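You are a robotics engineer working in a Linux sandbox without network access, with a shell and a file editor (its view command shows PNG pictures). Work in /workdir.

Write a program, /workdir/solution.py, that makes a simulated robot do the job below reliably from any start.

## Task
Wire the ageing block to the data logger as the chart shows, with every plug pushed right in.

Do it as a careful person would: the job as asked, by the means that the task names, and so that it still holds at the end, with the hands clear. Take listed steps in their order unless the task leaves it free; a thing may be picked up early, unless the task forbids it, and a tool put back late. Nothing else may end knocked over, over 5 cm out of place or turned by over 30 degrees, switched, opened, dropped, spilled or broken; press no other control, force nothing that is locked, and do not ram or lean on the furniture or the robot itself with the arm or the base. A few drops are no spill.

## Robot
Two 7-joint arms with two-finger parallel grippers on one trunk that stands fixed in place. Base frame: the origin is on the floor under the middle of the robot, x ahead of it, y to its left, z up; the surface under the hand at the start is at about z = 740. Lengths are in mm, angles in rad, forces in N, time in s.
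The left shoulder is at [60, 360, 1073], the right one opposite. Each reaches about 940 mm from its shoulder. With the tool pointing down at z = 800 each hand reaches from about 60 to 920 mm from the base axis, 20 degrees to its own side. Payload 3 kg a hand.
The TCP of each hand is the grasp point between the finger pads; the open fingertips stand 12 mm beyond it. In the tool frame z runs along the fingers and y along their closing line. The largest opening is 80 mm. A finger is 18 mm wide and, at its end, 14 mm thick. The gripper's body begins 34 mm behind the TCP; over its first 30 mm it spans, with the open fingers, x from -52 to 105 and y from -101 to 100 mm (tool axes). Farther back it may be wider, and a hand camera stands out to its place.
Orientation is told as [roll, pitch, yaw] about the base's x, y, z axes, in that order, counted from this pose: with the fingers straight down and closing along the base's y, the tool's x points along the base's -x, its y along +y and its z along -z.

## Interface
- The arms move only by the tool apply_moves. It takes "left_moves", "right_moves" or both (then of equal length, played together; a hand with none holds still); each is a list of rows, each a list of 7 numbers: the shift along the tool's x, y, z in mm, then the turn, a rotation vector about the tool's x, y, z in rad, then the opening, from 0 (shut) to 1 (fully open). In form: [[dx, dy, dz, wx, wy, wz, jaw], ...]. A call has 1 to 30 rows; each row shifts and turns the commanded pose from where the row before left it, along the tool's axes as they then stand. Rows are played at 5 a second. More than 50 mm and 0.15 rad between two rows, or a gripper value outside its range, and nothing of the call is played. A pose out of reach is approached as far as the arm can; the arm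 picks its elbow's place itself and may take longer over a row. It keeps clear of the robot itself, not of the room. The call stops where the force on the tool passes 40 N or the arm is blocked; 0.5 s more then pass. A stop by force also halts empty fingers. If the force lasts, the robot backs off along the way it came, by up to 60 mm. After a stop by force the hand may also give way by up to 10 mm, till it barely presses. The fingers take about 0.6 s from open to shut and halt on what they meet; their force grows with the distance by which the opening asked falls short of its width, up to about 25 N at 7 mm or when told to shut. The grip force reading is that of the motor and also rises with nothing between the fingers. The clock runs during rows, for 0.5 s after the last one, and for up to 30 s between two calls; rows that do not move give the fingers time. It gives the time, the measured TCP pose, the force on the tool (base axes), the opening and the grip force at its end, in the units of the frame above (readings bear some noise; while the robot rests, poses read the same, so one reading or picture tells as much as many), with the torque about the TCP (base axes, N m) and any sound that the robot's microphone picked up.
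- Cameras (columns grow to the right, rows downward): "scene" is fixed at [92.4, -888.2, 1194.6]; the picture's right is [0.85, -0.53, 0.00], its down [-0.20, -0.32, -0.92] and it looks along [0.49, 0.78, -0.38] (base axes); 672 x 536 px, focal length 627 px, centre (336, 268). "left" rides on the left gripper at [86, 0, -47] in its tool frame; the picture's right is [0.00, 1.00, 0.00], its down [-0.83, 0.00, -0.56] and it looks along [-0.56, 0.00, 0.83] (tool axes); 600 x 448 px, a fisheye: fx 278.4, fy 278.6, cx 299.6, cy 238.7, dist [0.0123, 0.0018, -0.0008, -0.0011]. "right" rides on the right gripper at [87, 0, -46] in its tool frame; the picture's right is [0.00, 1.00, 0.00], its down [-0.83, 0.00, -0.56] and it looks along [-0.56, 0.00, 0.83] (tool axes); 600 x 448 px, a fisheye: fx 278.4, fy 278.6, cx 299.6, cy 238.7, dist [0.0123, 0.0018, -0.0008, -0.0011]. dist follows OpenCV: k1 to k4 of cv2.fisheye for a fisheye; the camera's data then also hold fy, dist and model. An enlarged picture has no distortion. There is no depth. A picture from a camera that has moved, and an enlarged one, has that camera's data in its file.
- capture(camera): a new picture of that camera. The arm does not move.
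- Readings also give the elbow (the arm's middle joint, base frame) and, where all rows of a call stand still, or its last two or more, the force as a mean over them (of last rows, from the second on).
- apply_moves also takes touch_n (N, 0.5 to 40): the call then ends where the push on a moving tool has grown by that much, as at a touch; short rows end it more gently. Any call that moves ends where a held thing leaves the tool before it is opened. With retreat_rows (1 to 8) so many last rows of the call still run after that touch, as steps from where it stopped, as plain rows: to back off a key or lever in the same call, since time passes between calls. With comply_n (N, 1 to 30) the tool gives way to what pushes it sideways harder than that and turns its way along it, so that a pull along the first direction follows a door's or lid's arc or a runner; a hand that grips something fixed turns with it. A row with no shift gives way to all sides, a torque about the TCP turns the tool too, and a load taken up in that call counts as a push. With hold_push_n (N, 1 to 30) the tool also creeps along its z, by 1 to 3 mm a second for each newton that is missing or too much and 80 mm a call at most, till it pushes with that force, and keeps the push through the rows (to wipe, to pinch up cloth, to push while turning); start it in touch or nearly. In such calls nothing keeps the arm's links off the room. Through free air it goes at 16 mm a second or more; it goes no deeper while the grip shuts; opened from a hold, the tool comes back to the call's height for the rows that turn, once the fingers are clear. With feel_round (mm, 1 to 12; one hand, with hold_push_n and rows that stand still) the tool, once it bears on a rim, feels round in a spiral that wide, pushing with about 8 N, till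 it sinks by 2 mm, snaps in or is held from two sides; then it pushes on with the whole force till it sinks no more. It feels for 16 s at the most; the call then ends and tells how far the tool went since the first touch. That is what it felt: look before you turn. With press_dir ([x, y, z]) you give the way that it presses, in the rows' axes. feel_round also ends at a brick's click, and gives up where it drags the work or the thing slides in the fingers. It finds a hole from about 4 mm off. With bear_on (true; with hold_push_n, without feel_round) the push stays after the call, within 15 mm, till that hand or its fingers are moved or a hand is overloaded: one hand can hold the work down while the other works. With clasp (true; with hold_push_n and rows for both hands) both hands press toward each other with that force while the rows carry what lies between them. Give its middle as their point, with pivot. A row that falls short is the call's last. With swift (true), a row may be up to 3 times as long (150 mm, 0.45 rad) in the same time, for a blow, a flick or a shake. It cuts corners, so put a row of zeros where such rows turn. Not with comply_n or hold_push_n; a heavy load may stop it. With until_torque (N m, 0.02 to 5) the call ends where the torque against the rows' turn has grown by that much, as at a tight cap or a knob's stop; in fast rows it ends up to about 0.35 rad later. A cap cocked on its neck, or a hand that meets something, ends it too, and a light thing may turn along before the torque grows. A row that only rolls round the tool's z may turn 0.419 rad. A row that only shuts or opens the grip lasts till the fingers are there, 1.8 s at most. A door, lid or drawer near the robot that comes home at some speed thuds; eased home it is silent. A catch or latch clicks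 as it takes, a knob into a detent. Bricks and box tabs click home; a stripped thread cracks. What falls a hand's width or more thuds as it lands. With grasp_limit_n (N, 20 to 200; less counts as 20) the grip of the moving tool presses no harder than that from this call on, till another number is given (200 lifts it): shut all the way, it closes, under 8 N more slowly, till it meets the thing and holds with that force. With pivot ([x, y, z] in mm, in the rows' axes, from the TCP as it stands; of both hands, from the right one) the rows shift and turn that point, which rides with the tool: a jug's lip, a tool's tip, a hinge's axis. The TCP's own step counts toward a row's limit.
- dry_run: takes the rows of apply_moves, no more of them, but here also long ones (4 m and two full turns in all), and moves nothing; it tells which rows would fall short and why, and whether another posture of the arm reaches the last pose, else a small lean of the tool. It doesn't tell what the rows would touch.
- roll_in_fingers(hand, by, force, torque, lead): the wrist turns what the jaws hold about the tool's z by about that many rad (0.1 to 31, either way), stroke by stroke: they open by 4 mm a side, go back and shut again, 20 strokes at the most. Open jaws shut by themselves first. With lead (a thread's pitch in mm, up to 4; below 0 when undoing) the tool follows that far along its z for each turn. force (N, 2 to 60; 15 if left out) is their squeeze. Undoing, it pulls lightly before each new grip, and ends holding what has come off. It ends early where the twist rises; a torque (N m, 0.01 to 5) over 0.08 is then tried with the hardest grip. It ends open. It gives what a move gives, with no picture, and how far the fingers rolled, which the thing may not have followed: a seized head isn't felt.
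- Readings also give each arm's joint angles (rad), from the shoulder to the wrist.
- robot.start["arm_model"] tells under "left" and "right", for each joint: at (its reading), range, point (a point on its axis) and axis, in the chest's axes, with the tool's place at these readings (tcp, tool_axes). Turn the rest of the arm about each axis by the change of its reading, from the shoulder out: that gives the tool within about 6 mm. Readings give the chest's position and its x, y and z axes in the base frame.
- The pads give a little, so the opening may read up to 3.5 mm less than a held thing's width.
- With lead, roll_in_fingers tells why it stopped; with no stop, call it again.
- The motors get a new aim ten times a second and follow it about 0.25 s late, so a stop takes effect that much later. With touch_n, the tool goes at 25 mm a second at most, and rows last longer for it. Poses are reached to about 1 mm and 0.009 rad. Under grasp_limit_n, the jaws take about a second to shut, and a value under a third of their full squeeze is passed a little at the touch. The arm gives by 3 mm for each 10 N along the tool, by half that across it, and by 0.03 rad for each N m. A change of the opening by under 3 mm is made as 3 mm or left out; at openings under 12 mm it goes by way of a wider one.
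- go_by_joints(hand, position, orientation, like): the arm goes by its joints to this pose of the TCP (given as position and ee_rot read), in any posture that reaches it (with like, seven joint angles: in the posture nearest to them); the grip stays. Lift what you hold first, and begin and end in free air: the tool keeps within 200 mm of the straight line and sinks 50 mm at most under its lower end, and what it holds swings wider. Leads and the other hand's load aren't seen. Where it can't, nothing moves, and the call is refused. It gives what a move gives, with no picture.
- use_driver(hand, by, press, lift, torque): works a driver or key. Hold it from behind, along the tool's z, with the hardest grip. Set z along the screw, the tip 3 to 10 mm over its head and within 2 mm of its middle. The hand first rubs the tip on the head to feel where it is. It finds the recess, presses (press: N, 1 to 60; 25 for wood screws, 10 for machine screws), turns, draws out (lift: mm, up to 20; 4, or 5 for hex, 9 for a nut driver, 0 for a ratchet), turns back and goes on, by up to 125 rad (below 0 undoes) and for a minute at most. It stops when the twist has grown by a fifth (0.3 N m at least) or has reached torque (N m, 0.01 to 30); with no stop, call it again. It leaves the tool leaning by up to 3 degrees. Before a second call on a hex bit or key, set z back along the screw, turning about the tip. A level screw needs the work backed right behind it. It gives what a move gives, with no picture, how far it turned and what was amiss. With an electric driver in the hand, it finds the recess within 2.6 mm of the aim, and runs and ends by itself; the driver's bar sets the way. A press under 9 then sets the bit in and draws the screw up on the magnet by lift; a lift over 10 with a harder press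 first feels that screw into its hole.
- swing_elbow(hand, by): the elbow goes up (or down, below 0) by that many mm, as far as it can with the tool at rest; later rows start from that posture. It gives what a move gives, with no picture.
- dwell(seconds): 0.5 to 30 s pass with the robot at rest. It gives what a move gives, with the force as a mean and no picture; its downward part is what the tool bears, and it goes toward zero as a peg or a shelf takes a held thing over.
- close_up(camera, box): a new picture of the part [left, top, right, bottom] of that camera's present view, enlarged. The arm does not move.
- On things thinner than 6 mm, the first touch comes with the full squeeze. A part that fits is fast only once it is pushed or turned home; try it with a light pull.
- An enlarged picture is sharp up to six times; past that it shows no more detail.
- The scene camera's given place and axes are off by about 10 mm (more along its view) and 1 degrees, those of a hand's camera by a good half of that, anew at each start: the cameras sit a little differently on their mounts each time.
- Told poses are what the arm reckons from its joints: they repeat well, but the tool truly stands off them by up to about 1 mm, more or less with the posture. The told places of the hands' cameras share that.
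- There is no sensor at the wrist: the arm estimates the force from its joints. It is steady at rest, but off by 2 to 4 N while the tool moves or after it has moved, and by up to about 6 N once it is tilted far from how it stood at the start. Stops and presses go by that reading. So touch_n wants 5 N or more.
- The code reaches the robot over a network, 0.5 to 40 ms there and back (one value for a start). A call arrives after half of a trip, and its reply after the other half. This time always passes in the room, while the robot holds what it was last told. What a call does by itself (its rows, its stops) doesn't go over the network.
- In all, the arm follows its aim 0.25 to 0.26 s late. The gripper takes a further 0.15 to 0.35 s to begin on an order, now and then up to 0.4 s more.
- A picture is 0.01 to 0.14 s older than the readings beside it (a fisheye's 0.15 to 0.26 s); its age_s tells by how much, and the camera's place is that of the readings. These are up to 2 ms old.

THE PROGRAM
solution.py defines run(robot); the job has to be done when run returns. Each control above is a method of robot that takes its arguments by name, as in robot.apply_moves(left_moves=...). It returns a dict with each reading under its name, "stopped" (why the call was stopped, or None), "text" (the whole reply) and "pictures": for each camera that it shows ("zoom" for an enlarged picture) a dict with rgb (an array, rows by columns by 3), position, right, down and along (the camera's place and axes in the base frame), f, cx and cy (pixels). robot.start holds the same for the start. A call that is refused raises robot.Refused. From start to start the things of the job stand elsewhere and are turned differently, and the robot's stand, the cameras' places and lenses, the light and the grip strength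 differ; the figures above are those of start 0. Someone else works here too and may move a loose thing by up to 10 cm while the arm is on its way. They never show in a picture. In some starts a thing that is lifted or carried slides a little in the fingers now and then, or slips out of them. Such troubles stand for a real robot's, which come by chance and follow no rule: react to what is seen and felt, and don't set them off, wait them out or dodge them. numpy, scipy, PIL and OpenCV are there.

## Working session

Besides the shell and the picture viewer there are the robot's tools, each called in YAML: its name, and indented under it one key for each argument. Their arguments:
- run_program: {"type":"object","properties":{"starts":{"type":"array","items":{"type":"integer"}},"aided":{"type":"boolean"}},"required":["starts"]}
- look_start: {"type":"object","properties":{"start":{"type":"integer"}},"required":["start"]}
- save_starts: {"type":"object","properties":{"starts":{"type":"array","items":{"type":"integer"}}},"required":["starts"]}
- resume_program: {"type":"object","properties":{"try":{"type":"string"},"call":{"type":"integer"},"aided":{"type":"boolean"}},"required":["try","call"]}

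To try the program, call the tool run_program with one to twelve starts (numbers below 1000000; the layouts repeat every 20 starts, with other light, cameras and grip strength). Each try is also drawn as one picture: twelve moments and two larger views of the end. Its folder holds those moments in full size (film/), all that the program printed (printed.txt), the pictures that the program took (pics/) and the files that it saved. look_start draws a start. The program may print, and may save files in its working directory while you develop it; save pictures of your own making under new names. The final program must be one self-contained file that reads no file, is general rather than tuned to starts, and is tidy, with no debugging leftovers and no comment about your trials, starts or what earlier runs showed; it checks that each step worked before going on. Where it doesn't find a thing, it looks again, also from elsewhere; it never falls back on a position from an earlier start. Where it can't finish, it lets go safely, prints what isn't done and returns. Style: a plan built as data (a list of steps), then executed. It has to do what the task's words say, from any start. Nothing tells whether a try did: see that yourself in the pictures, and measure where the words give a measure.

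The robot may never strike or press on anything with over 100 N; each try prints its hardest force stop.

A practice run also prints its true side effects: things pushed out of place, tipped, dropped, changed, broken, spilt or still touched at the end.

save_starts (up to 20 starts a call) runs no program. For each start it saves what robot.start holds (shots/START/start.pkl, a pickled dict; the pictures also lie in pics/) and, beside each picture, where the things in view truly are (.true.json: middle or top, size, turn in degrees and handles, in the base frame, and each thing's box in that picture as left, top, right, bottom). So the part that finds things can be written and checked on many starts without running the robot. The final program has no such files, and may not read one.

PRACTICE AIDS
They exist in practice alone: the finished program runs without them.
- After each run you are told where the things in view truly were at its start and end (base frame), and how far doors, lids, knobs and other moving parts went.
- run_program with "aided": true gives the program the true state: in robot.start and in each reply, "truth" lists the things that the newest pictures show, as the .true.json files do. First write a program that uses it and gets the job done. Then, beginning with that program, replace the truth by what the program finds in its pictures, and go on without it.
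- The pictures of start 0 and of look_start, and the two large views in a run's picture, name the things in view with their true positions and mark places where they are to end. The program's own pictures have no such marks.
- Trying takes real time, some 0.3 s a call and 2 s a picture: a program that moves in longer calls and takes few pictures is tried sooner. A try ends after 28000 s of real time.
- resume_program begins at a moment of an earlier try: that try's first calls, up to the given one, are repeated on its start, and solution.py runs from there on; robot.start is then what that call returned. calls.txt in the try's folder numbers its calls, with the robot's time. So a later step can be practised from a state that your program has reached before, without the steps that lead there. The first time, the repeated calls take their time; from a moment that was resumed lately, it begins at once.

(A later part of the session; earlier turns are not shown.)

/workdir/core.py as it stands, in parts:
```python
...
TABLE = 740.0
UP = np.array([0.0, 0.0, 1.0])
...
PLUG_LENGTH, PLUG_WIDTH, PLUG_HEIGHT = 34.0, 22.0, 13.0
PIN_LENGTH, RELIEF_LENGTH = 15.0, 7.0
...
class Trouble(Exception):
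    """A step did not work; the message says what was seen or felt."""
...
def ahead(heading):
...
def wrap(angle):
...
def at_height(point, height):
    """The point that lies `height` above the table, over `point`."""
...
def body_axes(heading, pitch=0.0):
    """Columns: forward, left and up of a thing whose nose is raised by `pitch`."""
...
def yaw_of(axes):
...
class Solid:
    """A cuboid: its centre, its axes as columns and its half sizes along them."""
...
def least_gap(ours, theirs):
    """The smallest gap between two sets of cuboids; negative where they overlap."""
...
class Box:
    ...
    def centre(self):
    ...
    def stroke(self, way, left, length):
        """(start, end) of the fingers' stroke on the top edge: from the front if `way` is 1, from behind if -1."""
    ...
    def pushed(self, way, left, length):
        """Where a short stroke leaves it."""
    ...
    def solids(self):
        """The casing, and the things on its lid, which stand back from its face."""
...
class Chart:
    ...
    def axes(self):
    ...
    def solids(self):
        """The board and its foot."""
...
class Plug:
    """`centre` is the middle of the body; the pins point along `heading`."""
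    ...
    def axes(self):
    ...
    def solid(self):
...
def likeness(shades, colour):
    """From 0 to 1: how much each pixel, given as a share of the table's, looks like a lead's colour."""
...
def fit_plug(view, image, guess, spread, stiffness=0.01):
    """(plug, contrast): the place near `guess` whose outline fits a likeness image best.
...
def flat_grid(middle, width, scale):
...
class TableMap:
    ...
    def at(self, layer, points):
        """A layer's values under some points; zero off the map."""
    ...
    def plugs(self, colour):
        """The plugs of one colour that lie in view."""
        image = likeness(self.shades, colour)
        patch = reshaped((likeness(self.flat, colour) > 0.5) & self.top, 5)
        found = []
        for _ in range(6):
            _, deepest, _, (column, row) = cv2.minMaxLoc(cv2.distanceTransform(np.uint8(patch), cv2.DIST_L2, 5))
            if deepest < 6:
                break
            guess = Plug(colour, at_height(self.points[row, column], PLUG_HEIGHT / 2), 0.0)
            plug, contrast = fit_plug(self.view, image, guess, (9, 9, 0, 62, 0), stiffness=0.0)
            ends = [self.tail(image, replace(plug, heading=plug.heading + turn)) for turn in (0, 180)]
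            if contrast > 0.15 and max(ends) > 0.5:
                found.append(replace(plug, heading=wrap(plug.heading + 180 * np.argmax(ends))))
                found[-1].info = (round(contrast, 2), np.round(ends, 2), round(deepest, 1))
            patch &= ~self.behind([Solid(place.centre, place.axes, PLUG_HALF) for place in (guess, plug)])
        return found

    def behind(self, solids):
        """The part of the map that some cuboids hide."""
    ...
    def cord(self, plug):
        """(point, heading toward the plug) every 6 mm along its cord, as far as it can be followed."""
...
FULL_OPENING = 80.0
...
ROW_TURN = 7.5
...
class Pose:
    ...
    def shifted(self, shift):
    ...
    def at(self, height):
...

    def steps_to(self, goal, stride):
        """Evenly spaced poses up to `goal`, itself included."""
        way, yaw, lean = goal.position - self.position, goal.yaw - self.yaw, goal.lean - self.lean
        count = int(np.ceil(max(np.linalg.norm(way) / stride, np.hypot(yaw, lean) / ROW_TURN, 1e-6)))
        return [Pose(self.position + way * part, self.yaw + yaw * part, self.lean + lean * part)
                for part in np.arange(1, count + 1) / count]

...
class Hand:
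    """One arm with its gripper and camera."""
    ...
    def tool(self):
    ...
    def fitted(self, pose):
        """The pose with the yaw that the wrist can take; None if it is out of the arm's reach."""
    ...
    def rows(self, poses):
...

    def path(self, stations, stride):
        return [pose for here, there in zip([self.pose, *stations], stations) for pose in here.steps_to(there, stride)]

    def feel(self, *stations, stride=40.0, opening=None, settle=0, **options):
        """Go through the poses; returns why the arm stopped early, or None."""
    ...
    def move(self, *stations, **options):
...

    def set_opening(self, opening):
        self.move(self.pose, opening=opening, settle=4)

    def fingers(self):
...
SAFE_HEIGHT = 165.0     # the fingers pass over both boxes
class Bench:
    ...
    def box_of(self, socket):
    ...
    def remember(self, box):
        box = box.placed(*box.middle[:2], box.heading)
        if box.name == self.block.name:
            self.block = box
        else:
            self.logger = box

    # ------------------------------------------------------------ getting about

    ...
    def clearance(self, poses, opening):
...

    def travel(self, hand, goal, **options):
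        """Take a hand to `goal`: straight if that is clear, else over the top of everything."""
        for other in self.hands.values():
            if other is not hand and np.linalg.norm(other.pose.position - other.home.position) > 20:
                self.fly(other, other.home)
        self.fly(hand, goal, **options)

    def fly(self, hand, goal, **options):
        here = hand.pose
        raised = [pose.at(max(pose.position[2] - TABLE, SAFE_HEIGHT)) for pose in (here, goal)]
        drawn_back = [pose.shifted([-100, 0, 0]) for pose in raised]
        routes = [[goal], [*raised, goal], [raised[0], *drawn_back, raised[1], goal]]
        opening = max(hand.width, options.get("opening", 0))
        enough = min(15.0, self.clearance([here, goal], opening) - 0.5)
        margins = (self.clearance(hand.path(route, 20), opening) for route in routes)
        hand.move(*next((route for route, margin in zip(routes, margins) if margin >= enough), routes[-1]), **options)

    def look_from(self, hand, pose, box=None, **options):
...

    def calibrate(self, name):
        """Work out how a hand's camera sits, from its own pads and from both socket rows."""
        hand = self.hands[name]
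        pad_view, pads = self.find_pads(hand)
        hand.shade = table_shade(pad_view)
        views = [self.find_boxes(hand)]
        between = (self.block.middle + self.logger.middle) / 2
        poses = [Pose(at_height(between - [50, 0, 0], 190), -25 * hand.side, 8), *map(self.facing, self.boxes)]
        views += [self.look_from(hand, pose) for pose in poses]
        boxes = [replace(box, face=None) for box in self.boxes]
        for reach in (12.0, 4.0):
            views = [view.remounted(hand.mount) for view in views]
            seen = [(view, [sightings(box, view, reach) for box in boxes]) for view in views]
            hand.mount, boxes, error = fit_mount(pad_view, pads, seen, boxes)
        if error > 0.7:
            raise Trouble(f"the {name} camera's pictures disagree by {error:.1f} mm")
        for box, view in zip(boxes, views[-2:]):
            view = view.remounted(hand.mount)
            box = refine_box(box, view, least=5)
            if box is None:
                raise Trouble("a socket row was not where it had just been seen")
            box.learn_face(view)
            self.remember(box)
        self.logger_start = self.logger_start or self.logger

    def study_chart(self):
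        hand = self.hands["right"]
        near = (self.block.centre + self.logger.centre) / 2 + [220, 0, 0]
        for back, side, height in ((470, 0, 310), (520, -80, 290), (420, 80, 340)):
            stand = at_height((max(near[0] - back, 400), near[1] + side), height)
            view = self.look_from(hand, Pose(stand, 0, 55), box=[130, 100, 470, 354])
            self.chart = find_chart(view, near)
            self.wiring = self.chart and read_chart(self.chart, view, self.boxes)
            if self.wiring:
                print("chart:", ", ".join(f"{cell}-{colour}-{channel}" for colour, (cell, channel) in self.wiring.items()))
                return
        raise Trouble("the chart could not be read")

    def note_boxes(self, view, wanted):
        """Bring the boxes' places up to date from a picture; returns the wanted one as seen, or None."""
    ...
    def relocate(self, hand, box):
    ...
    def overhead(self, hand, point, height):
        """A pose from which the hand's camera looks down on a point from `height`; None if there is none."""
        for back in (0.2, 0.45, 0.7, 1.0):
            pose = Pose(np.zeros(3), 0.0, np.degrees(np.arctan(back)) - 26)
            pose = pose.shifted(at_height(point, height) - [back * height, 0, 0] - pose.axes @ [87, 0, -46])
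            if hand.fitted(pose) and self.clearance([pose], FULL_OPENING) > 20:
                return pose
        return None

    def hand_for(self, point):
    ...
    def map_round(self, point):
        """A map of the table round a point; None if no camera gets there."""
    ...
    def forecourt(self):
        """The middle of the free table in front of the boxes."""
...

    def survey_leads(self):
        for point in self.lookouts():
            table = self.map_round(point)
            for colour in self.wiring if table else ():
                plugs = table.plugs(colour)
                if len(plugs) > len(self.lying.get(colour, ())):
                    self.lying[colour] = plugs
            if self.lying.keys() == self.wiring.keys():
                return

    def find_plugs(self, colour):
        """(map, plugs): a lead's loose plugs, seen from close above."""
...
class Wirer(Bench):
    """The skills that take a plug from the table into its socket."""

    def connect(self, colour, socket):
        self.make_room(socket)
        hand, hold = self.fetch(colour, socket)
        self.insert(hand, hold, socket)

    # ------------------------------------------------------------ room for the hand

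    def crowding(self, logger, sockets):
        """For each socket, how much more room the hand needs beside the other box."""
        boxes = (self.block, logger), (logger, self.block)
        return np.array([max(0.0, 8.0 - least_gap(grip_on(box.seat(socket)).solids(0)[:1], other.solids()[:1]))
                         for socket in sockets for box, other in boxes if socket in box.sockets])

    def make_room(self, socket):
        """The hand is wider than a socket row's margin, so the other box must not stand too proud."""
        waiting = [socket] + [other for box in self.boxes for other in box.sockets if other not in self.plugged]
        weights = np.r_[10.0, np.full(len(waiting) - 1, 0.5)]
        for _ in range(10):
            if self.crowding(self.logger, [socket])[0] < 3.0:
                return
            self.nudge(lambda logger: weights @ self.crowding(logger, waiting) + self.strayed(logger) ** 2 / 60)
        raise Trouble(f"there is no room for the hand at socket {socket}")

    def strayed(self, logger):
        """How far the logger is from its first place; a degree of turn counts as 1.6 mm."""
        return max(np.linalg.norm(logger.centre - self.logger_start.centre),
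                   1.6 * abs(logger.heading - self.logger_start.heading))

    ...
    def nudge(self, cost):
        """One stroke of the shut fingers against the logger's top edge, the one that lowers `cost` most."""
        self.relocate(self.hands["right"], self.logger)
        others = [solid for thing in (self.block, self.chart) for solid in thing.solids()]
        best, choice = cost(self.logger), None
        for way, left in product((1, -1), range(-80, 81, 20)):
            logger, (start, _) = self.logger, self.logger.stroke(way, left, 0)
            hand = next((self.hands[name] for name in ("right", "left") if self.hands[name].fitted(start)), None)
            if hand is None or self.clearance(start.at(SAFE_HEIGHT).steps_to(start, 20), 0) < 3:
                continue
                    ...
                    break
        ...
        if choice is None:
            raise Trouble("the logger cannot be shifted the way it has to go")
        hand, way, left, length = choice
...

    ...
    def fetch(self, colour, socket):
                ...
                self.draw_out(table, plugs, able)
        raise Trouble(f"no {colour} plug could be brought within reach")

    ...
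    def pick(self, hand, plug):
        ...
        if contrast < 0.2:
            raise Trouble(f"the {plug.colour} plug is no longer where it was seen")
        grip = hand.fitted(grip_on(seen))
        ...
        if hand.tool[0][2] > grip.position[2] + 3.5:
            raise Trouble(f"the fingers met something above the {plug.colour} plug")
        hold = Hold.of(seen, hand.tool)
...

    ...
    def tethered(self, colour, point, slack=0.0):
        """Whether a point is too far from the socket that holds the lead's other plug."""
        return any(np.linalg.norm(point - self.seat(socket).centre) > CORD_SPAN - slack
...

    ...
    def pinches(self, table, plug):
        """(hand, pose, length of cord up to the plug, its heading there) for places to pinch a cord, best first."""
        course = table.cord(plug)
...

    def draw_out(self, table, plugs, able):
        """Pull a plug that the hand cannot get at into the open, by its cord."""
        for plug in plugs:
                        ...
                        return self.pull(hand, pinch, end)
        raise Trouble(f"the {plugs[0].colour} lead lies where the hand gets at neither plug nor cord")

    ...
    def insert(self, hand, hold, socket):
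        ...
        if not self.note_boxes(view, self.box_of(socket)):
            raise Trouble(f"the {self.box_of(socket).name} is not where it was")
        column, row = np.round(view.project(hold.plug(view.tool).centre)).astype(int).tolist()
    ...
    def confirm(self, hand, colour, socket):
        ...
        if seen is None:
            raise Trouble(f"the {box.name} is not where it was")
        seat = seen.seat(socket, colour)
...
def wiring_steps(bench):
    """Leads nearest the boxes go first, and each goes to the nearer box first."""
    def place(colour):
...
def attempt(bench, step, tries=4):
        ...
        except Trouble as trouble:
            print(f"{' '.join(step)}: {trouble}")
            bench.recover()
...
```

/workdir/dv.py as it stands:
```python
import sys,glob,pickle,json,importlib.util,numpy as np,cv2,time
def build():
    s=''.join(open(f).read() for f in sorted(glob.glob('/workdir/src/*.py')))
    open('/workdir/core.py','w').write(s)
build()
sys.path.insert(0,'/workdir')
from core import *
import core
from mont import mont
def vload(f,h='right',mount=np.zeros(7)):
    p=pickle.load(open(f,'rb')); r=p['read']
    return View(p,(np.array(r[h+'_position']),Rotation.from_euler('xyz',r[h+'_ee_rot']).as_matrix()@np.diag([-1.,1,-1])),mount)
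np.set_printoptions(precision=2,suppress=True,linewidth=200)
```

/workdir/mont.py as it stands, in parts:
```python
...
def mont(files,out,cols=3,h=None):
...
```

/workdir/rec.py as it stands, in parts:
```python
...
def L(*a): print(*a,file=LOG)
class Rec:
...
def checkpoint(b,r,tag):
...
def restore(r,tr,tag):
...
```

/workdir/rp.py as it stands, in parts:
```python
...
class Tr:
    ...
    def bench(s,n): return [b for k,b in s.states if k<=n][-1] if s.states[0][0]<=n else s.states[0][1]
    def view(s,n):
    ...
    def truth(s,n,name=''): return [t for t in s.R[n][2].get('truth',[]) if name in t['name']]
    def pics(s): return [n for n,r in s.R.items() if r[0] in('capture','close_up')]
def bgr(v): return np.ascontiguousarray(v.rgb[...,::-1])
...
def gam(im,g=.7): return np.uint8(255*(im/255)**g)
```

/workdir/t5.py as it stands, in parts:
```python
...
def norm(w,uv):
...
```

```bash
cd /workdir && cat > t15.py <<'EOF'
from rp import *
T=Tr('022_start10'); ims=[]
for n in [x for x in T.pics() if 160<x<172 or 972<x<980 or 474<x<481]:
    v,h=T.view(n); im=gam(bgr(v))
    for t in T.truth(n,'plug'):
        if t['name'].split()[0] in ('green' if n<200 else 'yellow' if n>900 else 'red'): print(n,t['centre'],t['yaw']+90,t['tilt'])
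    ims.append(im)
mont(ims,'v/m.png',3,448)
EOF
python t15.py; ./lg 022_start10 223 232 150;  ./lg 022_start10 637 644 150
```

```text
162 [580.0, -227.0, 746.0] -5.0 90
162 [595.0, -262.0, 746.0] 0.0 90
165 [580.0, -227.0, 746.0] -5.0 90
165 [595.0, -262.0, 746.0] 0.0 90
475 [587.0, 162.0, 746.0] 1.0 90
475 [585.0, 120.0, 746.0] 17.0 90
477 [587.0, 162.0, 746.0] 1.0 90
477 [585.0, 120.0, 746.0] 17.0 90
976 [612.0, 86.0, 785.0] -3.0 90
976 [495.0, 120.0, 746.0] 6.0 90
979 [612.0, 86.0, 785.0] -3.0 90
979 [495.0, 120.0, 746.0] 6.0 90
== ('connect','green','C')
#161 find_plugs/map_round r 6 [564.2,-243.9,973.7] [0,15,0] F [-0.7,-1.0,1.7] w 79.6  
#162 find_plugs/map_round capture right
#163 fetch/pick r 8 [369.5,-470.3,1020.4] [0,0,0] F [0.7,0.0,-0.1] w 79.6  
#164 fetch/pick l 21 [569.4,-225.9,840.5] [0,-20,-4] F [-1.4,0.5,-0.5] w 30.0  
#165 fetch/pick capture left
   pick [ 575.9 -227.   746.5] -4.42 [0.8 0.1 0. ] -0.22 0.37
#166 fetch/pick l 3 [570.1,-225.5,781.3] [0,-20,-4] F [-0.3,-0.8,0.1] w 30.0  
#167 fetch/pick l 7 [569.7,-226.1,764.1] [0,-20,-4] F [-0.7,0.6,3.4] w 30.0 TOUCH6
!! connect green C: the fingers met something above the green plug
#474 find_plugs/map_round l 6 [555.9,154.5,973.9] [0,15,0] F [-2.1,-0.1,-0.6] w 80.0  
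#475 find_plugs/map_round capture left
#476 fetch/pick l 7 [574.8,161.5,841.5] [0,-20,1] F [-1.1,-0.5,-1.0] w 30.4  
#477 fetch/pick capture left
   pick [581.9 162.2 746.5] 1.13 [ 1. -0.  0.] -0.37 0.37
#478 fetch/pick l 4 [575.8,162.2,780.9] [0,-20,1] F [-1.0,0.2,0.4] w 30.4  
#479 fetch/pick l 6 [576.3,161.8,761.3] [0,-20,1] F [-1.8,0.1,1.4] w 30.4 TOUCH6
!! connect red A: the fingers met something above the red plug
```

View /workdir/v/m.png

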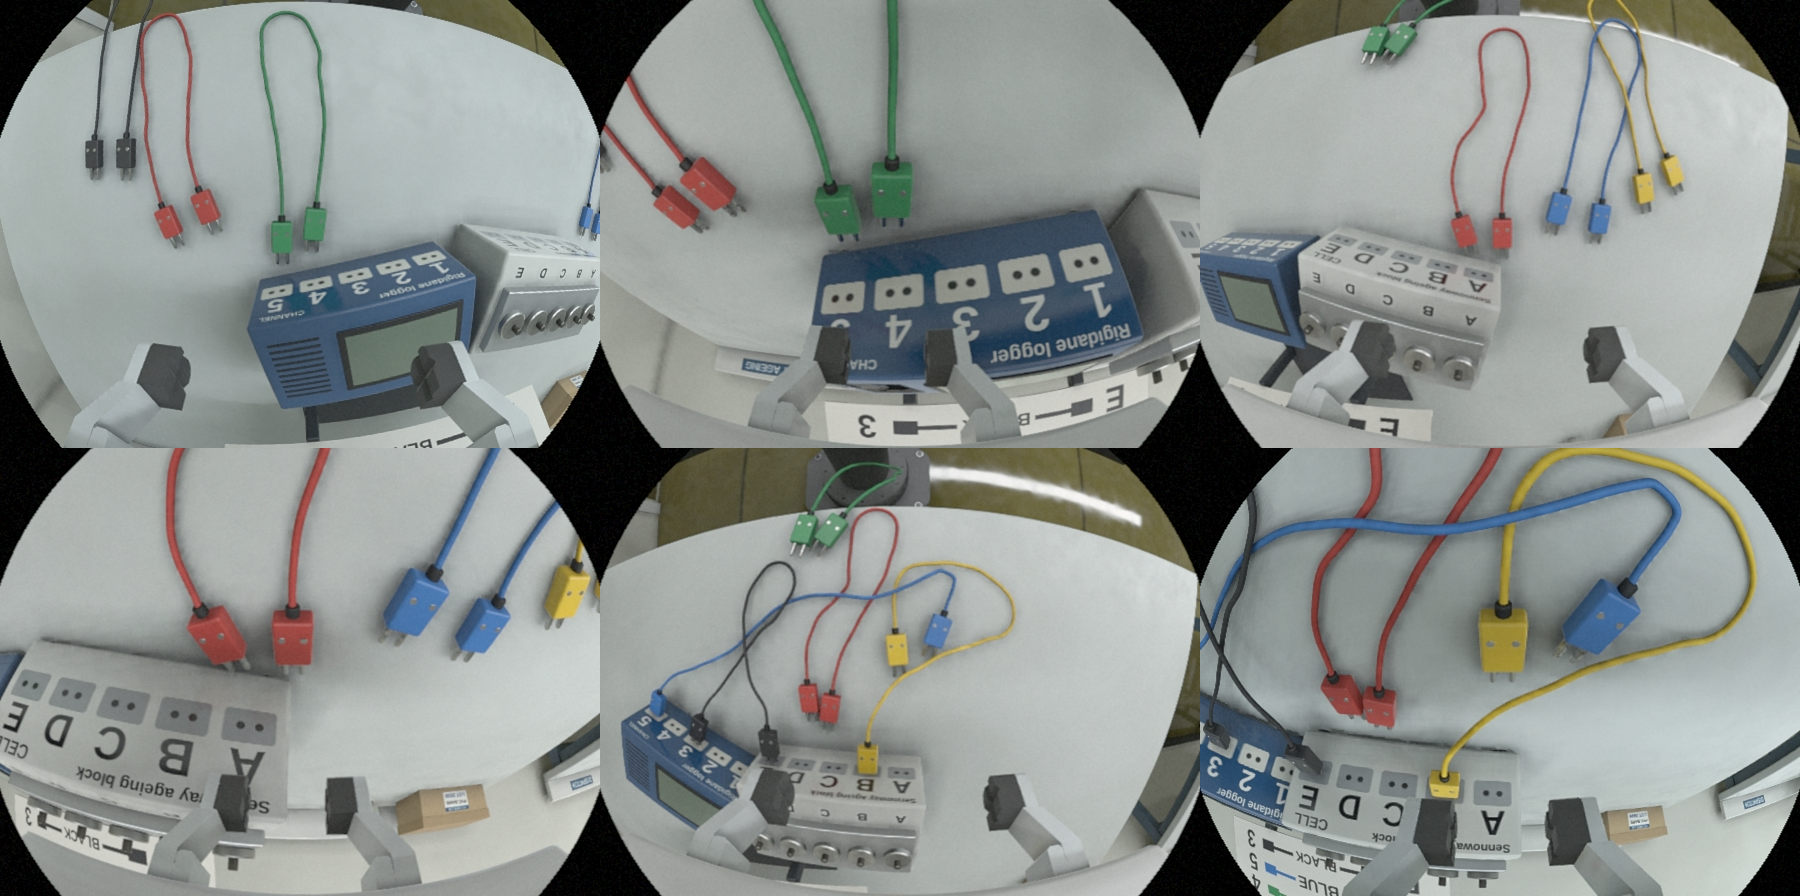

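```bash
cd /workdir && cp -r src src_old1 && python - <<'EOF'
import re
def sub(f,a,b):
    s=open(f).read(); assert s.count(a)==1,(f,a,s.count(a)); open(f,'w').write(s.replace(a,b))
f='src/e_hand.py'
sub(f,'''    def steps_to(self, goal, stride):
        """Evenly spaced poses up to `goal`, itself included."""
        way, yaw, lean = goal.position - self.position, goal.yaw - self.yaw, goal.lean - self.lean
        count = int(np.ceil(max(np.linalg.norm(way) / stride, np.hypot(yaw, lean) / ROW_TURN, 1e-6)))''',
'''    def steps_to(self, goal, stride, turn=ROW_TURN):
        """Evenly spaced poses up to `goal`, itself included."""
        way, yaw, lean = goal.position - self.position, goal.yaw - self.yaw, goal.lean - self.lean
        count = int(np.ceil(max(np.linalg.norm(way) / stride, np.hypot(yaw, lean) / turn, 1e-6)))''')
sub(f,'''    def path(self, stations, stride):
        return [pose for here, there in zip([self.pose, *stations], stations) for pose in here.steps_to(there, stride)]
''','''    def path(self, stations, *strides):
        legs = zip([self.pose, *stations], stations)
        return [pose for here, there in legs for pose in here.steps_to(there, *strides)]

    def manages(self, stations):
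        """Whether the arm could go through the poses from where it is."""
        return "every row is in reach" in self.robot.dry_run(**self.rows(self.path(stations, 1000, 80)))["text"]
''')
sub(f,'''    def set_opening(self, opening):''','''    def feel_for_hole(self, way):
        """Press lightly along `way`, and feel round till what is held sinks in."""
        self.reply = self.robot.apply_moves(**self.rows([self.pose] * 2), hold_push_n=10, feel_round=12,
                                            press_dir=(way @ self.aim[1]).tolist())
        self.aim = self.tool

    def heard(self, sound):
        return sound in self.reply.get("heard", "")

    def set_opening(self, opening):''')
f='src/f_bench.py'
sub(f,'''    def travel(self, hand, goal, **options):
        """Take a hand to `goal`: straight if that is clear, else over the top of everything."""
        for other in self.hands.values():
            if other is not hand and np.linalg.norm(other.pose.position - other.home.position) > 20:
                self.fly(other, other.home)
        self.fly(hand, goal, **options)

    def fly(self, hand, goal, **options):
        here = hand.pose
        raised = [pose.at(max(pose.position[2] - TABLE, SAFE_HEIGHT)) for pose in (here, goal)]
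        drawn_back = [pose.shifted([-100, 0, 0]) for pose in raised]
        routes = [[goal], [*raised, goal], [raised[0], *drawn_back, raised[1], goal]]
        opening = max(hand.width, options.get("opening", 0))
        enough = min(15.0, self.clearance([here, goal], opening) - 0.5)
        margins = (self.clearance(hand.path(route, 20), opening) for route in routes)
        hand.move(*next((route for route, margin in zip(routes, margins) if margin >= enough), routes[-1]), **options)
''','''    def route(self, hand, goal):
        """The stations to `goal`: straight if that is clear, else over the top of everything."""
        here = hand.pose
        raised = [pose.at(max(pose.position[2] - TABLE, SAFE_HEIGHT)) for pose in (here, goal)]
        drawn_back = [pose.shifted([-100, 0, 0]) for pose in raised]
        routes = [[goal], [*raised, goal], [raised[0], *drawn_back, raised[1], goal]]
        enough = min(15.0, self.clearance([here, goal], FULL_OPENING) - 0.5)
        margins = (self.clearance(hand.path(route, 20), FULL_OPENING) for route in routes)
        return next((route for route, margin in zip(routes, margins) if margin >= enough), routes[-1])

    def other(self, hand):
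        return self.hands["right" if hand.name == "left" else "left"]

    def park(self, hand):
        if np.linalg.norm(hand.pose.position - hand.home.position) > 20:
            hand.move(*self.route(hand, hand.home))

    def travel(self, hand, goal, **options):
        self.park(self.other(hand))
        hand.move(*self.route(hand, goal), **options)

    def manages(self, hand, first, *rest):
        """Whether a hand could travel to a pose and go on through others."""
        self.park(self.other(hand))
        return hand.manages([*self.route(hand, first), *rest])
''')
sub(f,'''            if hand.fitted(pose) and self.clearance([pose], FULL_OPENING) > 20:
                return pose''','''            if hand.fitted(pose) and self.clearance([pose], FULL_OPENING) > 20 and self.manages(hand, pose):
                return pose''')
sub(f,'''        else:
            self.logger = box
''','''            return
        if self.logger_start and np.linalg.norm(box.centre - self.logger.centre) > 35:
            self.logger_start = box     # farther than a nudge takes it: someone has given it a new place
        self.logger = box
''')
sub('src/d_leads.py','''                found[-1].info = (round(contrast, 2), np.round(ends, 2), round(deepest, 1))
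''','')
EOF
cat > src/g_wiring.py <<'EOF'


# ---------------------------------------------------------------- wiring

GRIP_BACK, GRIP_RISE, GRIP_LEAN = 7.0, 9.7, 20.0    # the TCP from the middle of a plug's body
GRIP_OPENING, PINCH_OPENING, RELEASE_OPENING = 29.0, 16.0, 27.0
HOVER = 85.0
CARRY_HEIGHT = 125.0    # a held plug passes over the logger
CORD_SPAN = 400.0       # how far a plug may be taken from the other one's socket


def grip_on(plug):
    return Pose(plug.centre - GRIP_BACK * ahead(plug.heading) + GRIP_RISE * UP, plug.heading, GRIP_LEAN)


class Wirer(Bench):
    """The skills that take a plug from the table into its socket."""

    def __init__(self, robot):
        super().__init__(robot)
        self.taken = None       # where the plug that is in a hand was picked up
        self.snags = []         # places on the table where a grip has failed

    def connect(self, colour, socket):
        self.make_room(socket)
        self.insert(self.fetch(colour, socket), colour, socket)

    # ------------------------------------------------------------ room for the hand

    def crowding(self, logger, sockets):
        """For each socket, how much more room the hand needs beside the other box."""
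        boxes = (self.block, logger), (logger, self.block)
        return np.array([max(0.0, 8.0 - least_gap(grip_on(box.seat(socket)).solids(0)[:1], other.solids()[:1]))
                         for socket in sockets for box, other in boxes if socket in box.sockets])

    def make_room(self, socket):
        """The hand is wider than a socket row's margin, so the other box must not stand too proud."""
        waiting = [socket] + [other for box in self.boxes for other in box.sockets if other not in self.plugged]
        weights = np.r_[10.0, np.full(len(waiting) - 1, 0.5)]
        for _ in range(10):
            if self.crowding(self.logger, [socket])[0] < 3.0:
                return
            self.nudge(lambda logger: weights @ self.crowding(logger, waiting) + self.strayed(logger) ** 2 / 60)
        raise Trouble(f"there is no room for the hand at socket {socket}")

    def strayed(self, logger):
        """How far the logger is from its first place; a degree of turn counts as 1.6 mm."""
        return max(np.linalg.norm(logger.centre - self.logger_start.centre),
                   1.6 * abs(logger.heading - self.logger_start.heading))

    def nudge(self, cost):
        """One stroke of the shut fingers against the logger's top edge, the one that lowers `cost` most."""
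        self.relocate(self.hands["right"], self.logger)
        others = [solid for thing in (self.block, self.chart) for solid in thing.solids()]
        best, choice = cost(self.logger), None
        for way, left in product((1, -1), range(-80, 81, 20)):
            logger, (start, _) = self.logger, self.logger.stroke(way, left, 0)
            hand = next((self.hands[name] for name in ("right", "left") if self.hands[name].fitted(start)), None)
            if hand is None or self.clearance(start.at(SAFE_HEIGHT).steps_to(start, 20), 0) < 3:
                continue
            room = min(4.0, least_gap(logger.solids(), others))
            for length in range(4, 130, 4):
                logger = logger.pushed(way, left, 4)
                if least_gap(logger.solids(), others) < room:
                    break
                if cost(logger) + 0.05 * length < best:
                    best, choice = cost(logger) + 0.05 * length, (hand, way, left, length)
        if choice is None:
            raise Trouble("the logger cannot be shifted the way it has to go")
        hand, way, left, length = choice
        start, end = self.logger.stroke(way, left, min(length, 36))
        self.travel(hand, start.at(SAFE_HEIGHT), opening=0)
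        hand.move(start, stride=10, touch_n=12)
        hand.feel(end, stride=4)
        clear = hand.pose.shifted(-12 * way * ahead(self.logger.heading))
        hand.move(clear, clear.at(SAFE_HEIGHT), stride=20)
        self.relocate(hand, self.logger)

    # ------------------------------------------------------------ getting hold of a plug

    def fetch(self, colour, socket):
        """Get a plug of this colour into a hand that reaches the socket; returns that hand."""
        seat = self.seat(socket, gap=-8)
        placer = self.hand_for(seat.centre)
        for _ in range(8):
            table, plugs = self.find_plugs(colour)
            plugs.sort(key=lambda plug: np.linalg.norm(plug.centre - seat.centre))
            grips = [(hand, plug) for hand in (placer, self.other(placer)) for plug in plugs
                     if self.lies_free(table, plug) and self.can_take(hand, plug, 4.0)]
            for hand, plug in grips:
                if self.can_bring(hand, plug, seat):
                    self.pick(hand, plug)
                    return hand
            if not any(self.hand_over(hand, plug) for hand, plug in grips if hand is not placer):
                self.draw_out(table, plugs, placer)
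        raise Trouble(f"no {colour} plug could be brought within reach")

    def can_take(self, hand, plug, margin):
        """Whether a hand reaches a plug on the table and has room there."""
        grip = grip_on(plug)
        return bool(hand.fitted(grip) and hand.fitted(grip.at(CARRY_HEIGHT))
                    and self.clearance([grip, grip.shifted(40 * UP)], GRIP_OPENING) > margin)

    def can_bring(self, hand, plug, place):
        start, end = hand.fitted(grip_on(plug)), hand.fitted(grip_on(place))
        return bool(end) and self.manages(hand, start.shifted(HOVER * UP), start, *self.haul(start, end), end)

    def lies_free(self, table, plug):
        """Whether the table is bare where the fingers come down."""
        litter = table.litter(plug.point(1 - GRIP_BACK), plug.heading, 26, GRIP_OPENING + 33,
                              but=table.behind([plug.solid()]))
        return litter < 16 and not self.snagged(plug.centre)

    def snagged(self, point):
        return any(np.linalg.norm((point - snag)[:2]) < 8 for snag in self.snags)

    def pick(self, hand, plug):
        """Look at the plug once more from just above it, then take it."""
        view = self.look_from(hand, hand.fitted(grip_on(plug)).shifted(HOVER * UP), opening=GRIP_OPENING)
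        seen, contrast = fit_plug(view, likeness(view.rgb / hand.shade, plug.colour), plug, (3, 3, 0, 5, 0))
        grip = hand.fitted(grip_on(seen))
        if contrast < 0.2 or grip is None:
            raise Trouble(f"the {plug.colour} plug is no longer where it was seen")
        self.snags.append(plug.centre)
        hand.move(grip.shifted(25 * UP), stride=15)
        hand.feel(grip, stride=5, touch_n=7, settle=1)
        if hand.tool[0][2] > grip.position[2] + 3.5:
            raise Trouble(f"the fingers met something above the {plug.colour} plug")
        hand.set_opening(0)
        if abs(hand.width - PLUG_WIDTH + 0.7) > 1.2:
            width = hand.width
            hand.set_opening(GRIP_OPENING)
            raise Trouble(f"the fingers shut to {width:.0f} mm, not on the {plug.colour} plug alone")
        self.snags.pop()
        self.taken = seen
        self.lying[plug.colour] = [other for other in self.lying[plug.colour] if other is not plug]

    def haul(self, start, end):
        """The stations that take a held plug from one pose to over another, round the front of the boxes."""
        start, end = start.at(CARRY_HEIGHT), end.at(CARRY_HEIGHT)
        lane = min(box.middle[0] for box in self.boxes) - 130
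        back, over = (pose.shifted([min(0.0, lane - pose.position[0]), 0, 0]) for pose in (start, end))
        for route in ([start, end], [start, back, end]):
            poses = [pose for here, there in zip(route, route[1:]) for pose in here.steps_to(there, 20)]
            if self.clearance([pose.shifted(25 * (ahead(pose.yaw) - UP)) for pose in poses], PLUG_WIDTH) > 5:
                return route
        return [start, back, over, end]

    def carry(self, hand, place):
        hand.move(*self.haul(hand.pose, hand.fitted(grip_on(place))), stride=25, settle=2)
        if hand.width < PLUG_WIDTH - 4:
            raise Trouble(f"the {self.taken.colour} plug has left the fingers")

    def lay_down(self, hand, pose):
        hand.feel(pose.shifted(25 * UP), stride=15)
        hand.feel(pose, stride=5, touch_n=7)
        hand.set_opening(hand.width + 9)
        hand.move(hand.pose.shifted(50 * UP), stride=20)

    def put_down(self, hand, spot):
        self.lying[spot.colour].insert(0, spot)
        self.carry(hand, spot)
        self.lay_down(hand, hand.fitted(grip_on(spot)).shifted(UP))
        self.taken = None

    def tethered(self, colour, point, slack=0.0):
        """Whether a point is too far from the socket that holds the lead's other plug."""
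        return any(np.linalg.norm(point - self.seat(socket).centre) > CORD_SPAN - slack
                   for socket, held in self.plugged.items() if held == colour)

    def hand_over(self, hand, plug):
        """Lay a plug on a bare spot where the other hand can take it; tells whether there was one."""
        table, taker = self.map_round(self.forecourt), self.other(hand)
        spots = [Plug(plug.colour, at_height(self.forecourt + [forward, left, 0], PLUG_HEIGHT / 2), heading)
                 for forward, left, heading in product(range(-90, 71, 16), range(-300, 301, 20), (-30, 0, 30))]
        spots.sort(key=lambda spot: table.litter(spot.centre, spot.heading, 90, 90) + 4 * abs(spot.heading)
                   + 4 * table.litter(spot.centre, spot.heading, 60, 66) + 3 * abs(spot.centre[1]))
        fit = (spot for spot in spots if not self.tethered(plug.colour, spot.centre)
               and self.can_take(hand, spot, 20.0) and self.can_take(taker, spot, 20.0))
        for spot in islice(fit, 10):
            if self.can_bring(hand, plug, spot):
                self.pick(hand, plug)
                self.put_down(hand, spot)
                return True
        return False

    def pinches(self, table, plug):
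        """(hand, pose, length of cord up to the plug, its heading there) for places to pinch a cord, best first."""
        course = table.cord(plug)
        own = table.behind([Solid(point, body_axes(heading), np.array([5, 2.5, 2])) for point, heading in course])
        places = [(26 + 6 * (index + 1), skew, *course[index])
                  for index in range(2, min(len(course), 48), 2) for skew in (0, -25, 25, -45, 45)]
        for length, skew, point, heading in sorted(places, key=lambda place: place[0] + 1.5 * abs(place[1])):
            if self.snagged(point) or table.litter(point, heading + skew, 24, PINCH_OPENING + 30, but=own) > 20:
                continue
            for about, lean, hand in product((0, 180), (0, 20), self.hands.values()):
                pose = hand.fitted(Pose(at_height(point, 13.5 + lean / 10), heading + skew + about, lean))
                if pose and self.clearance([pose, pose.shifted(40 * UP)], PINCH_OPENING) > 5:
                    yield hand, pose, length, heading

    def pulls(self, table, plug, placer):
        """(hand, pinch, end, spot) for ways to pull a plug to an open spot by its cord, best first."""
        spots = [Plug(plug.colour, plug.centre - distance * ahead(heading), heading)
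                 for heading, distance in product(range(-180, 180, 15), range(30, 331, 25))]
        spots = [(np.linalg.norm(spot.centre - plug.centre) + table.litter(spot.centre, spot.heading, 70, 80) / 3
                  + (0 if self.can_take(placer, spot, 25.0) else 60), spot)
                 for spot in spots if table.at(table.top, flat_grid(spot.centre, 90, 0.05)).all()
                 and any(self.can_take(hand, spot, 25.0) for hand in self.hands.values())]
        for hand, pinch, length, heading in islice(self.pinches(table, plug), 40):
            for _, spot in sorted(spots, key=lambda rated: rated[0] + abs(wrap(rated[1].heading - heading))):
                end = Pose(at_height(spot.point(-length), 30), pinch.yaw + wrap(spot.heading - heading), pinch.lean)
                way = pinch.at(30).steps_to(end, 30)
                if (not self.tethered(plug.colour, end.position, length - 20) and end.position[0] > 260
                        and all(hand.fitted(pose) and abs(hand.fitted(pose).yaw - pose.yaw) < 1 for pose in way)
                        and self.clearance(way, 0) > 4):
                    yield hand, pinch, end, spot
                    break

    def draw_out(self, table, plugs, placer):
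        """Pull a plug that the hand cannot get at into the open, by its cord."""
        for plug in plugs:
            for hand, pinch, end, spot in islice(self.pulls(table, plug, placer), 8):
                if self.manages(hand, pinch.shifted(HOVER * UP), pinch, end):
                    self.lying[plug.colour] = [spot]
                    return self.pull(hand, pinch, end)
        raise Trouble(f"the {plugs[0].colour} lead lies where the hand gets at neither plug nor cord")

    def pull(self, hand, pinch, end):
        self.snags.append(pinch.position)
        self.travel(hand, pinch.shifted(HOVER * UP), opening=PINCH_OPENING)
        hand.move(pinch.shifted(20 * UP), stride=12)
        hand.feel(pinch, stride=5, touch_n=7)
        hand.set_opening(0)
        if hand.width > 1.0:
            hand.feel(pinch.at(30), end, stride=15)
        self.lay_down(hand, hand.pose.at(17))

    # ------------------------------------------------------------ plugging in

    def insert(self, hand, colour, socket):
        """Later tries aim lower and higher, in case the plug has shifted in the fingers."""
        for rise in (0.0, 7.0, -7.0):
            self.carry(hand, self.seat(socket, gap=60))
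            if not self.note_boxes(hand.look(), self.box_of(socket)):
                raise Trouble(f"the {self.box_of(socket).name} is not where it was")
            home, way = hand.fitted(grip_on(self.seat(socket))), ahead(self.box_of(socket).heading)
            if home is None or self.crowding(self.logger, [socket])[0] > 7.0:
                raise Trouble(f"the hand no longer gets to socket {socket}")
            gate = home.shifted(rise * UP - 38 * way)
            hand.move(gate.at(CARRY_HEIGHT), gate.shifted(15 * UP), gate, gate.shifted(16 * way), stride=10, settle=1)
            hand.feel_for_hole(way)
            if (home.position - hand.tool[0]) @ way < PIN_LENGTH - 2.5 and self.push_home(hand, way):
                self.let_go(hand, way)
                self.plugged[socket], self.taken = colour, None
                return
            hand.move(hand.pose.shifted(-30 * way), stride=5)
        raise Trouble(f"the {colour} plug did not snap into socket {socket}")

    @staticmethod
    def push_home(hand, way):
        """Short steps, which leave the light logger in its place; tells whether the plug was heard to snap in."""
        start = hand.pose
        for depth in range(4, 17, 2):
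            if hand.heard("snap") or hand.feel(start.shifted(depth * way), stride=2.5, settle=1):
                break
        return hand.heard("snap")

    @staticmethod
    def let_go(hand, way):
        hand.move(replace(hand.pose, position=hand.tool[0] + 0.5 * way), settle=1)
        hand.set_opening(RELEASE_OPENING)
        hand.move(hand.pose.shifted(40 * UP - 8 * way), stride=12)

    def inspect(self):
        """Look along both socket rows, and forget every plug that is not seen in its socket."""
        for box in self.boxes:
            hand = self.hand_for(box.middle)
            pose = Pose(at_height(box.middle - 70 * ahead(box.heading), 160), box.heading, 15)
            view = self.look_from(hand, pose, opening=FULL_OPENING)
            seen = self.note_boxes(view, box)
            if seen is None:
                raise Trouble(f"the {box.name} is not where it was")
            for socket in set(box.sockets) & set(self.plugged):
                seat = seen.seat(socket, self.plugged[socket])
                plug, contrast = fit_plug(view, likeness(view.rgb / hand.shade, seat.colour),
                                          seen.seat(socket, seat.colour, 3), (5, 0.5, 0.2, 1, 1))
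                L("   seated", socket, seat.colour, (seat.centre - plug.centre) @ seat.axes[:, 0], contrast)

    def recover(self):
        """Put back whatever a hand still holds, bring both hands clear and see where the logger is."""
        for hand in self.hands.values():
            if hand.opening == 0 and hand.width > PLUG_WIDTH - 4 and self.taken:
                hand.feel(hand.pose.shifted(-20 * ahead(hand.pose.yaw)), stride=10)
                self.put_down(hand, self.taken)
            hand.feel(hand.pose.at(max(SAFE_HEIGHT, hand.pose.position[2] - TABLE)), stride=15)
        if self.logger_start:
            self.relocate(self.hands["right"], self.logger)

    def withdraw(self):
        for hand in self.hands.values():
            self.park(hand)


# ---------------------------------------------------------------- the plan

SURVEY = [("calibrate", "left"), ("calibrate", "right"), ("study_chart",), ("survey_leads",)]


def wiring_steps(bench):
    """Leads nearest the boxes go first, and each goes to the nearer box first."""
    def place(colour):
        return np.mean([plug.centre for plug in bench.lying.get(colour, ())] or [bench.forecourt + [0, 999, 0]], axis=0)

    colours = sorted(bench.wiring, key=lambda colour: abs(place(colour)[1] - bench.forecourt[1]))
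    return [("connect", colour, socket) for colour in colours for socket in sorted(
        bench.wiring[colour], key=lambda socket: np.linalg.norm(bench.seat(socket).centre - place(colour)))]


def attempt(bench, step, tries=4):
    name, *arguments = step
    for _ in range(tries):
        try:
            getattr(bench, name)(*arguments)
            return True
        except Trouble as trouble:
            print(f"{' '.join(step)}: {trouble}")
            bench.recover()
    return False
EOF
cat > devrun.py <<'EOF'
"""dev driver"""
import sys,time; sys.path.insert(0,'/workdir')
from rec import *
import core
from core import *
np.set_printoptions(precision=1,suppress=True)
def LL(*a): L(*[round(float(x),2) if isinstance(x,(float,np.floating)) else x for x in a])
core.L=LL
def P(*a): L('!!',*a)
core.print=P
def trace(name):
    f=getattr(Wirer,name)
    def g(s,*a,**k):
        LL('  >',name,*[x.name if isinstance(x,Hand) else (x.centre,round(float(x.heading))) if isinstance(x,Plug) else (x.position,round(float(x.yaw)),x.lean) if isinstance(x,Pose) else x if isinstance(x,str) else '' for x in a])
        return f(s,*a,**k)
    setattr(Wirer,name,g)
for n in('pick','pull','put_down','nudge'): trace(n)
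_ffh=Hand.feel_for_hole
def ffh(h,way):
    _ffh(h,way)
Hand.feel_for_hole=ffh
_look=Hand.look
def look(h,box=None):
    v=_look(h,box)
    if h.opening==0 and h.width>15:
        for t in h.robot.truth:
            if 'plug' in t['name'] and np.linalg.norm(np.array(t['centre'])-v.tool[0])<30:
                A=body_axes(yaw_of(v.tool[1])); LL('  > held',(np.array(t['centre'])-v.tool[0])@A-[11,0,-9.7],t['tilt']-90)
    return v
Hand.look=look
def dev(robot,resume=None,stop=99,tries=3):
    r=Rec(robot); t0=time.time()
    if resume: b=restore(r,*resume); k0=resume[1]
    else:
        b=Wirer(r); k0=0
        for s in SURVEY:
            if not attempt(b,s): return
        b.steps=wiring_steps(b)+[('inspect',),('withdraw',)]; L(b.steps)
    for k,s in enumerate(b.steps):
        if k<k0: continue
        if k>=stop: break
        checkpoint(b,r,k); L('==',s)
        if not attempt(b,s,tries): P('FAILED',s); break
    P('plugged',''.join(sorted(b.plugged)),'strayed',round(b.strayed(b.logger)),'real',round(time.time()-t0),'cpu',round(time.process_time()))
    print(len(b.plugged))
EOF
cat > solution.py <<'EOF'
import sys; sys.path.insert(0,'/workdir')
from devrun import dev
def run(robot): dev(robot)
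EOF
cat > sm <<'EOF'
#!/bin/bash
# summary of runs
for d in /workdir/runs/$1*; do echo "--- $(basename $d) calls $(grep -c '^#' $d/log.txt) pulls $(grep -c '> pull' $d/log.txt) nudges $(grep -c '> nudge' $d/log.txt) putdowns $(grep -c '> put_down' $d/log.txt) feels $(grep -c 'feel_for_hole' $d/log.txt) dry- $(grep ' dry ' $d/log.txt | grep -vc 'every row')"; grep -n "^!!\|passed its limit\|pop\|thud\|left the tool" $d/log.txt | grep -v chart: | sed 's/stopped in row \([0-9]*\) ([a-z]* hand): the force on the tool passed its limit at \([0-9]*\).*/FORCE\2/; s/, /,/g' | cut -c1-${2:-170}; tail -3 $d/printed.txt | grep -v '^[0-9]*$'; done
EOF
chmod +x sm; python -c "import dv"
```

```text
(no output)
```

run_program:
  starts: [10,0]
  aided: true

```text
start 10: the program ran to its end; ended at 718 s after 416 calls; force stops 0; side effects: none; picture: runs/026_start10/film.png
truly, at the start (base frame, mm): red lead middle [432.0, -389.0, 742.0]; red plug middle [560.0, -343.0, 746.0], turned -71.0 degrees; red plug middle [577.0, -390.0, 746.0], turned -71.0 degrees; yellow lead middle [397.0, 279.0, 743.0]; yellow plug middle [503.0, 371.0, 746.0], turned -58.0 degrees; yellow plug middle [529.0, 328.0, 747.0], turned -58.0 degrees; green lead middle [393.0, 29.0, 742.0]; green plug middle [474.0, -86.0, 746.0], turned -155.0 degrees; green plug middle [429.0, -107.0, 746.0], turned -155.0 degrees; blue lead middle [426.0, 273.0, 745.0]; blue plug middle [568.0, 276.0, 746.0], turned -93.0 degrees; blue plug middle [558.0, 225.0, 746.0], turned -96.0 degrees; black lead middle [354.0, -451.0, 740.0]; black plug middle [495.0, -440.0, 746.0], turned -96.0 degrees; black plug middle [490.0, -490.0, 746.0], turned -96.0 degrees; ageing block middle [640.0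, 47.0, 800.0], turned -94.0 degrees
truly, at the end (base frame, mm): red lead middle [476.0, -4.0, 761.0]; red plug middle [563.0, -144.0, 785.0], turned -92.0 degrees; red plug middle [573.0, 131.0, 785.0], turned -94.0 degrees; yellow lead middle [467.0, 57.0, 761.0]; yellow plug middle [570.0, 92.0, 785.0], turned -93.0 degrees; yellow plug middle [404.0, 141.0, 751.0], turned 89.0 degrees; green lead middle [474.0, -83.0, 759.0]; green plug middle [560.0, -223.0, 785.0], turned -94.0 degrees; green plug middle [567.0, 51.0, 785.0], turned -93.0 degrees; blue lead middle [483.0, -99.0, 771.0]; blue plug middle [559.0, -264.0, 785.0], turned -92.0 degrees; blue plug middle [565.0, 12.0, 785.0], turned -94.0 degrees; black lead middle [441.0, -106.0, 763.0]; black plug middle [562.0, -184.0, 785.0], turned -92.0 degrees; black plug middle [562.0, -28.0, 785.0], turned -94.0 degrees; data logger middle [635.0, -186.0, 790.0], turned -92.0 degrees
9

start 0: the program ran to its end; ended at 151 s after 97 calls; force stops 0; side effects: none; picture: runs/026_start0/film.png
truly, at the start (base frame, mm): red lead middle [504.0, -344.0, 742.0]; red plug middle [645.0, -335.0, 746.0], turned -97.0 degrees; red plug middle [639.0, -384.0, 746.0], turned -97.0 degrees; yellow lead middle [457.0, 398.0, 742.0]; yellow plug middle [597.0, 382.0, 746.0], turned -107.0 degrees; yellow plug middle [583.0, 334.0, 746.0], turned -107.0 degrees; green lead middle [561.0, -12.0, 742.0]; green plug middle [545.0, -156.0, 746.0], turned 151.0 degrees; green plug middle [502.0, -131.0, 746.0], turned 151.0 degrees; blue lead middle [442.0, 282.0, 742.0]; blue plug middle [581.0, 261.0, 746.0], turned -109.0 degrees; blue plug middle [565.0, 214.0, 746.0], turned -109.0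 degrees; black lead middle [530.0, -558.0, 742.0]; black plug middle [638.0, -467.0, 746.0], turned -60.0 degrees; black plug middle [663.0, -510.0, 746.0], turned -60.0 degrees; ageing block middle [654.0, 49.0, 800.0], turned -89.0 degrees
truly, at the end (base frame, mm): red lead middle [504.0, -344.0, 742.0]; red plug middle [645.0, -335.0, 746.0], turned -97.0 degrees; red plug middle [639.0, -384.0, 746.0], turned -97.0 degrees; yellow lead middle [457.0, 398.0, 742.0]; yellow plug middle [597.0, 382.0, 746.0], turned -107.0 degrees; yellow plug middle [583.0, 334.0, 746.0], turned -107.0 degrees; green lead middle [352.0, -17.0, 720.0]; green plug middle [444.0, -117.0, 746.0], turned -149.0 degrees; green plug middle [416.0, -128.0, 746.0], turned -161.0 degrees; blue lead middle [442.0, 282.0, 742.0]; blue plug middle [581.0, 261.0, 746.0], turned -109.0 degrees; blue plug middle [565.0, 214.0, 746.0], turned -109.0 degrees; black lead middle [530.0, -558.0, 742.0]; black plug middle [638.0, -467.0, 746.0], turned -60.0 degrees; black plug middle [663.0, -510.0, 746.0], turned -60.0 degrees; data logger middle [701.0, -190.0, 790.0], turned -101.0 degrees
0
```

```bash
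cd /workdir; ./sm 026; grep -n "==\|  >" runs/026_start10/log.txt | grep -v checkp | sed 's/array//g; s/np.float64//g' | cut -c1-150; tail -3 runs/026_start10/log.txt | cut -c1-200
```

```text
--- 026_start0 calls 97 pulls 2 nudges 0 putdowns 1 feels 0 dry- 0
64:!! connect green 4: the left arm stopped: it fell short
96:!! connect green 4: the green lead lies where the hand gets at neither plug nor cord
104:!! connect green 4: the green lead lies where the hand gets at neither plug nor cord
109:!! FAILED ('connect','green','4')
110:!! plugged  strayed 1 real 218 cpu 14
--- 026_start10 calls 416 pulls 7 nudges 0 putdowns 1 feels 12 dry- 0
268:!! connect black 3: the black plug did not snap into socket 3
425:!! connect yellow 1: the yellow plug is no longer where it was seen
448:!! connect yellow 1: the yellow plug is no longer where it was seen
471:!! connect yellow 1: the yellow plug is no longer where it was seen
476:!! FAILED ('connect','yellow','1')
477:!! plugged 2345ABCDE strayed 12 real 1290 cpu 31
40:== ('connect', 'green', '4')
46:  > pick left (([472.8, -81.9, 746.5]), -64)
54:  > held [ 0.1 -0.   0.3] 0
64:== ('connect', 'green', 'C')
70:  > pull right (([ 431.1, -257.6,  753.5]), 44, 0) (([ 337.2, -182.9,  770. ]), 0, 0)
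85:  > pull left (([ 405.2, -208.9,  753.5]), -8, 0) (([ 341.7, -274.6,  770. ]), 30, 0)
101:  > pick left (([ 385.1, -280. ,  746.5]), -11)
109:  > held [0.4 0.3 0.3] 0
118:== ('connect', 'red', '2')
124:  > pick right (([ 556.4, -343.8,  746.5]), 19)
132:  > held [ 0.3 -0.6 -0.1] 0
141:== ('connect', 'red', 'A')
147:  > pull left (([ 485.2, -350.5,  755.5]), -34, 20) (([ 354.1, -330.1,  770. ]), -15, 20)
163:  > pick left (([ 402.3, -362.8,  746.5]), -47)
171:  > held [-1.  -0.1 -1. ] 0
180:== ('connect', 'blue', 'D')
185:  > pick left (([552.7, 225. , 746.5]), -6)
193:  > held [-0.6  0.3  0. ] 2
202:== ('connect', 'blue', '5')
208:  > pick right (([562.7, 276.2, 746.5]), -4)
216:  > held [-0.7 -0.   1.2] 0
225:== ('connect', 'black', '3')
230:  > pick right (([ 490.6, -440.1,  746.5]), -6)
238:  > held [ 0.  -0.5 -0.5] 4
251:  > held [-0.6 -0.1  0.2] 4
257:  > held [-0.5 -0.2 -0.4] 4
271:  > put_down right (([ 490.2, -440. ,  746.5]), -5)
284:  > pick right (([ 492.3, -440.6,  746.5]), -18)
292:  > held [ 0.3 -0.2 -0.8] 1
301:== ('connect', 'black', 'E')
306:  > pick right (([ 487.9, -478.3,  746.5]), -53)
314:  > held [ 1.4 -0.4  0.3] 4
325:== ('connect', 'yellow', 'B')
332:  > pick right (([413.8, 134.8, 746.5]), 81)
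340:  > held [-0.   0.   0.2] 2
349:== ('connect', 'yellow', '1')
355:  > pull left (([458. ,  82.3, 755.5]), 44, 20) (([373.2,  38.5, 770. ]), 0, 20)
368:  > pull left (([462.4,  72.1, 755.5]), -43, 20) (([364.5,  31.9, 770. ]), -90, 20)
383:  > pull right (([363.9,  46. , 753.5]), 110, 0) (([436.4, 137.5, 770. ]), 210, 0)
398:  > pull left (([446.2, 100.2, 753.5]), -204, 0) (([432.3, 215.1, 770. ]), -105, 0)
422:  > pick right (([408.8, 146.3, 746.5]), -171)
445:  > pick right (([408.9, 146.1, 746.5]), -171)
468:  > pick right (([408.8, 146.9, 746.5]), -169)
#416 recover/relocate capture right
!! FAILED ('connect', 'yellow', '1')
!! plugged 2345ABCDE strayed 12 real 1290 cpu 31
```

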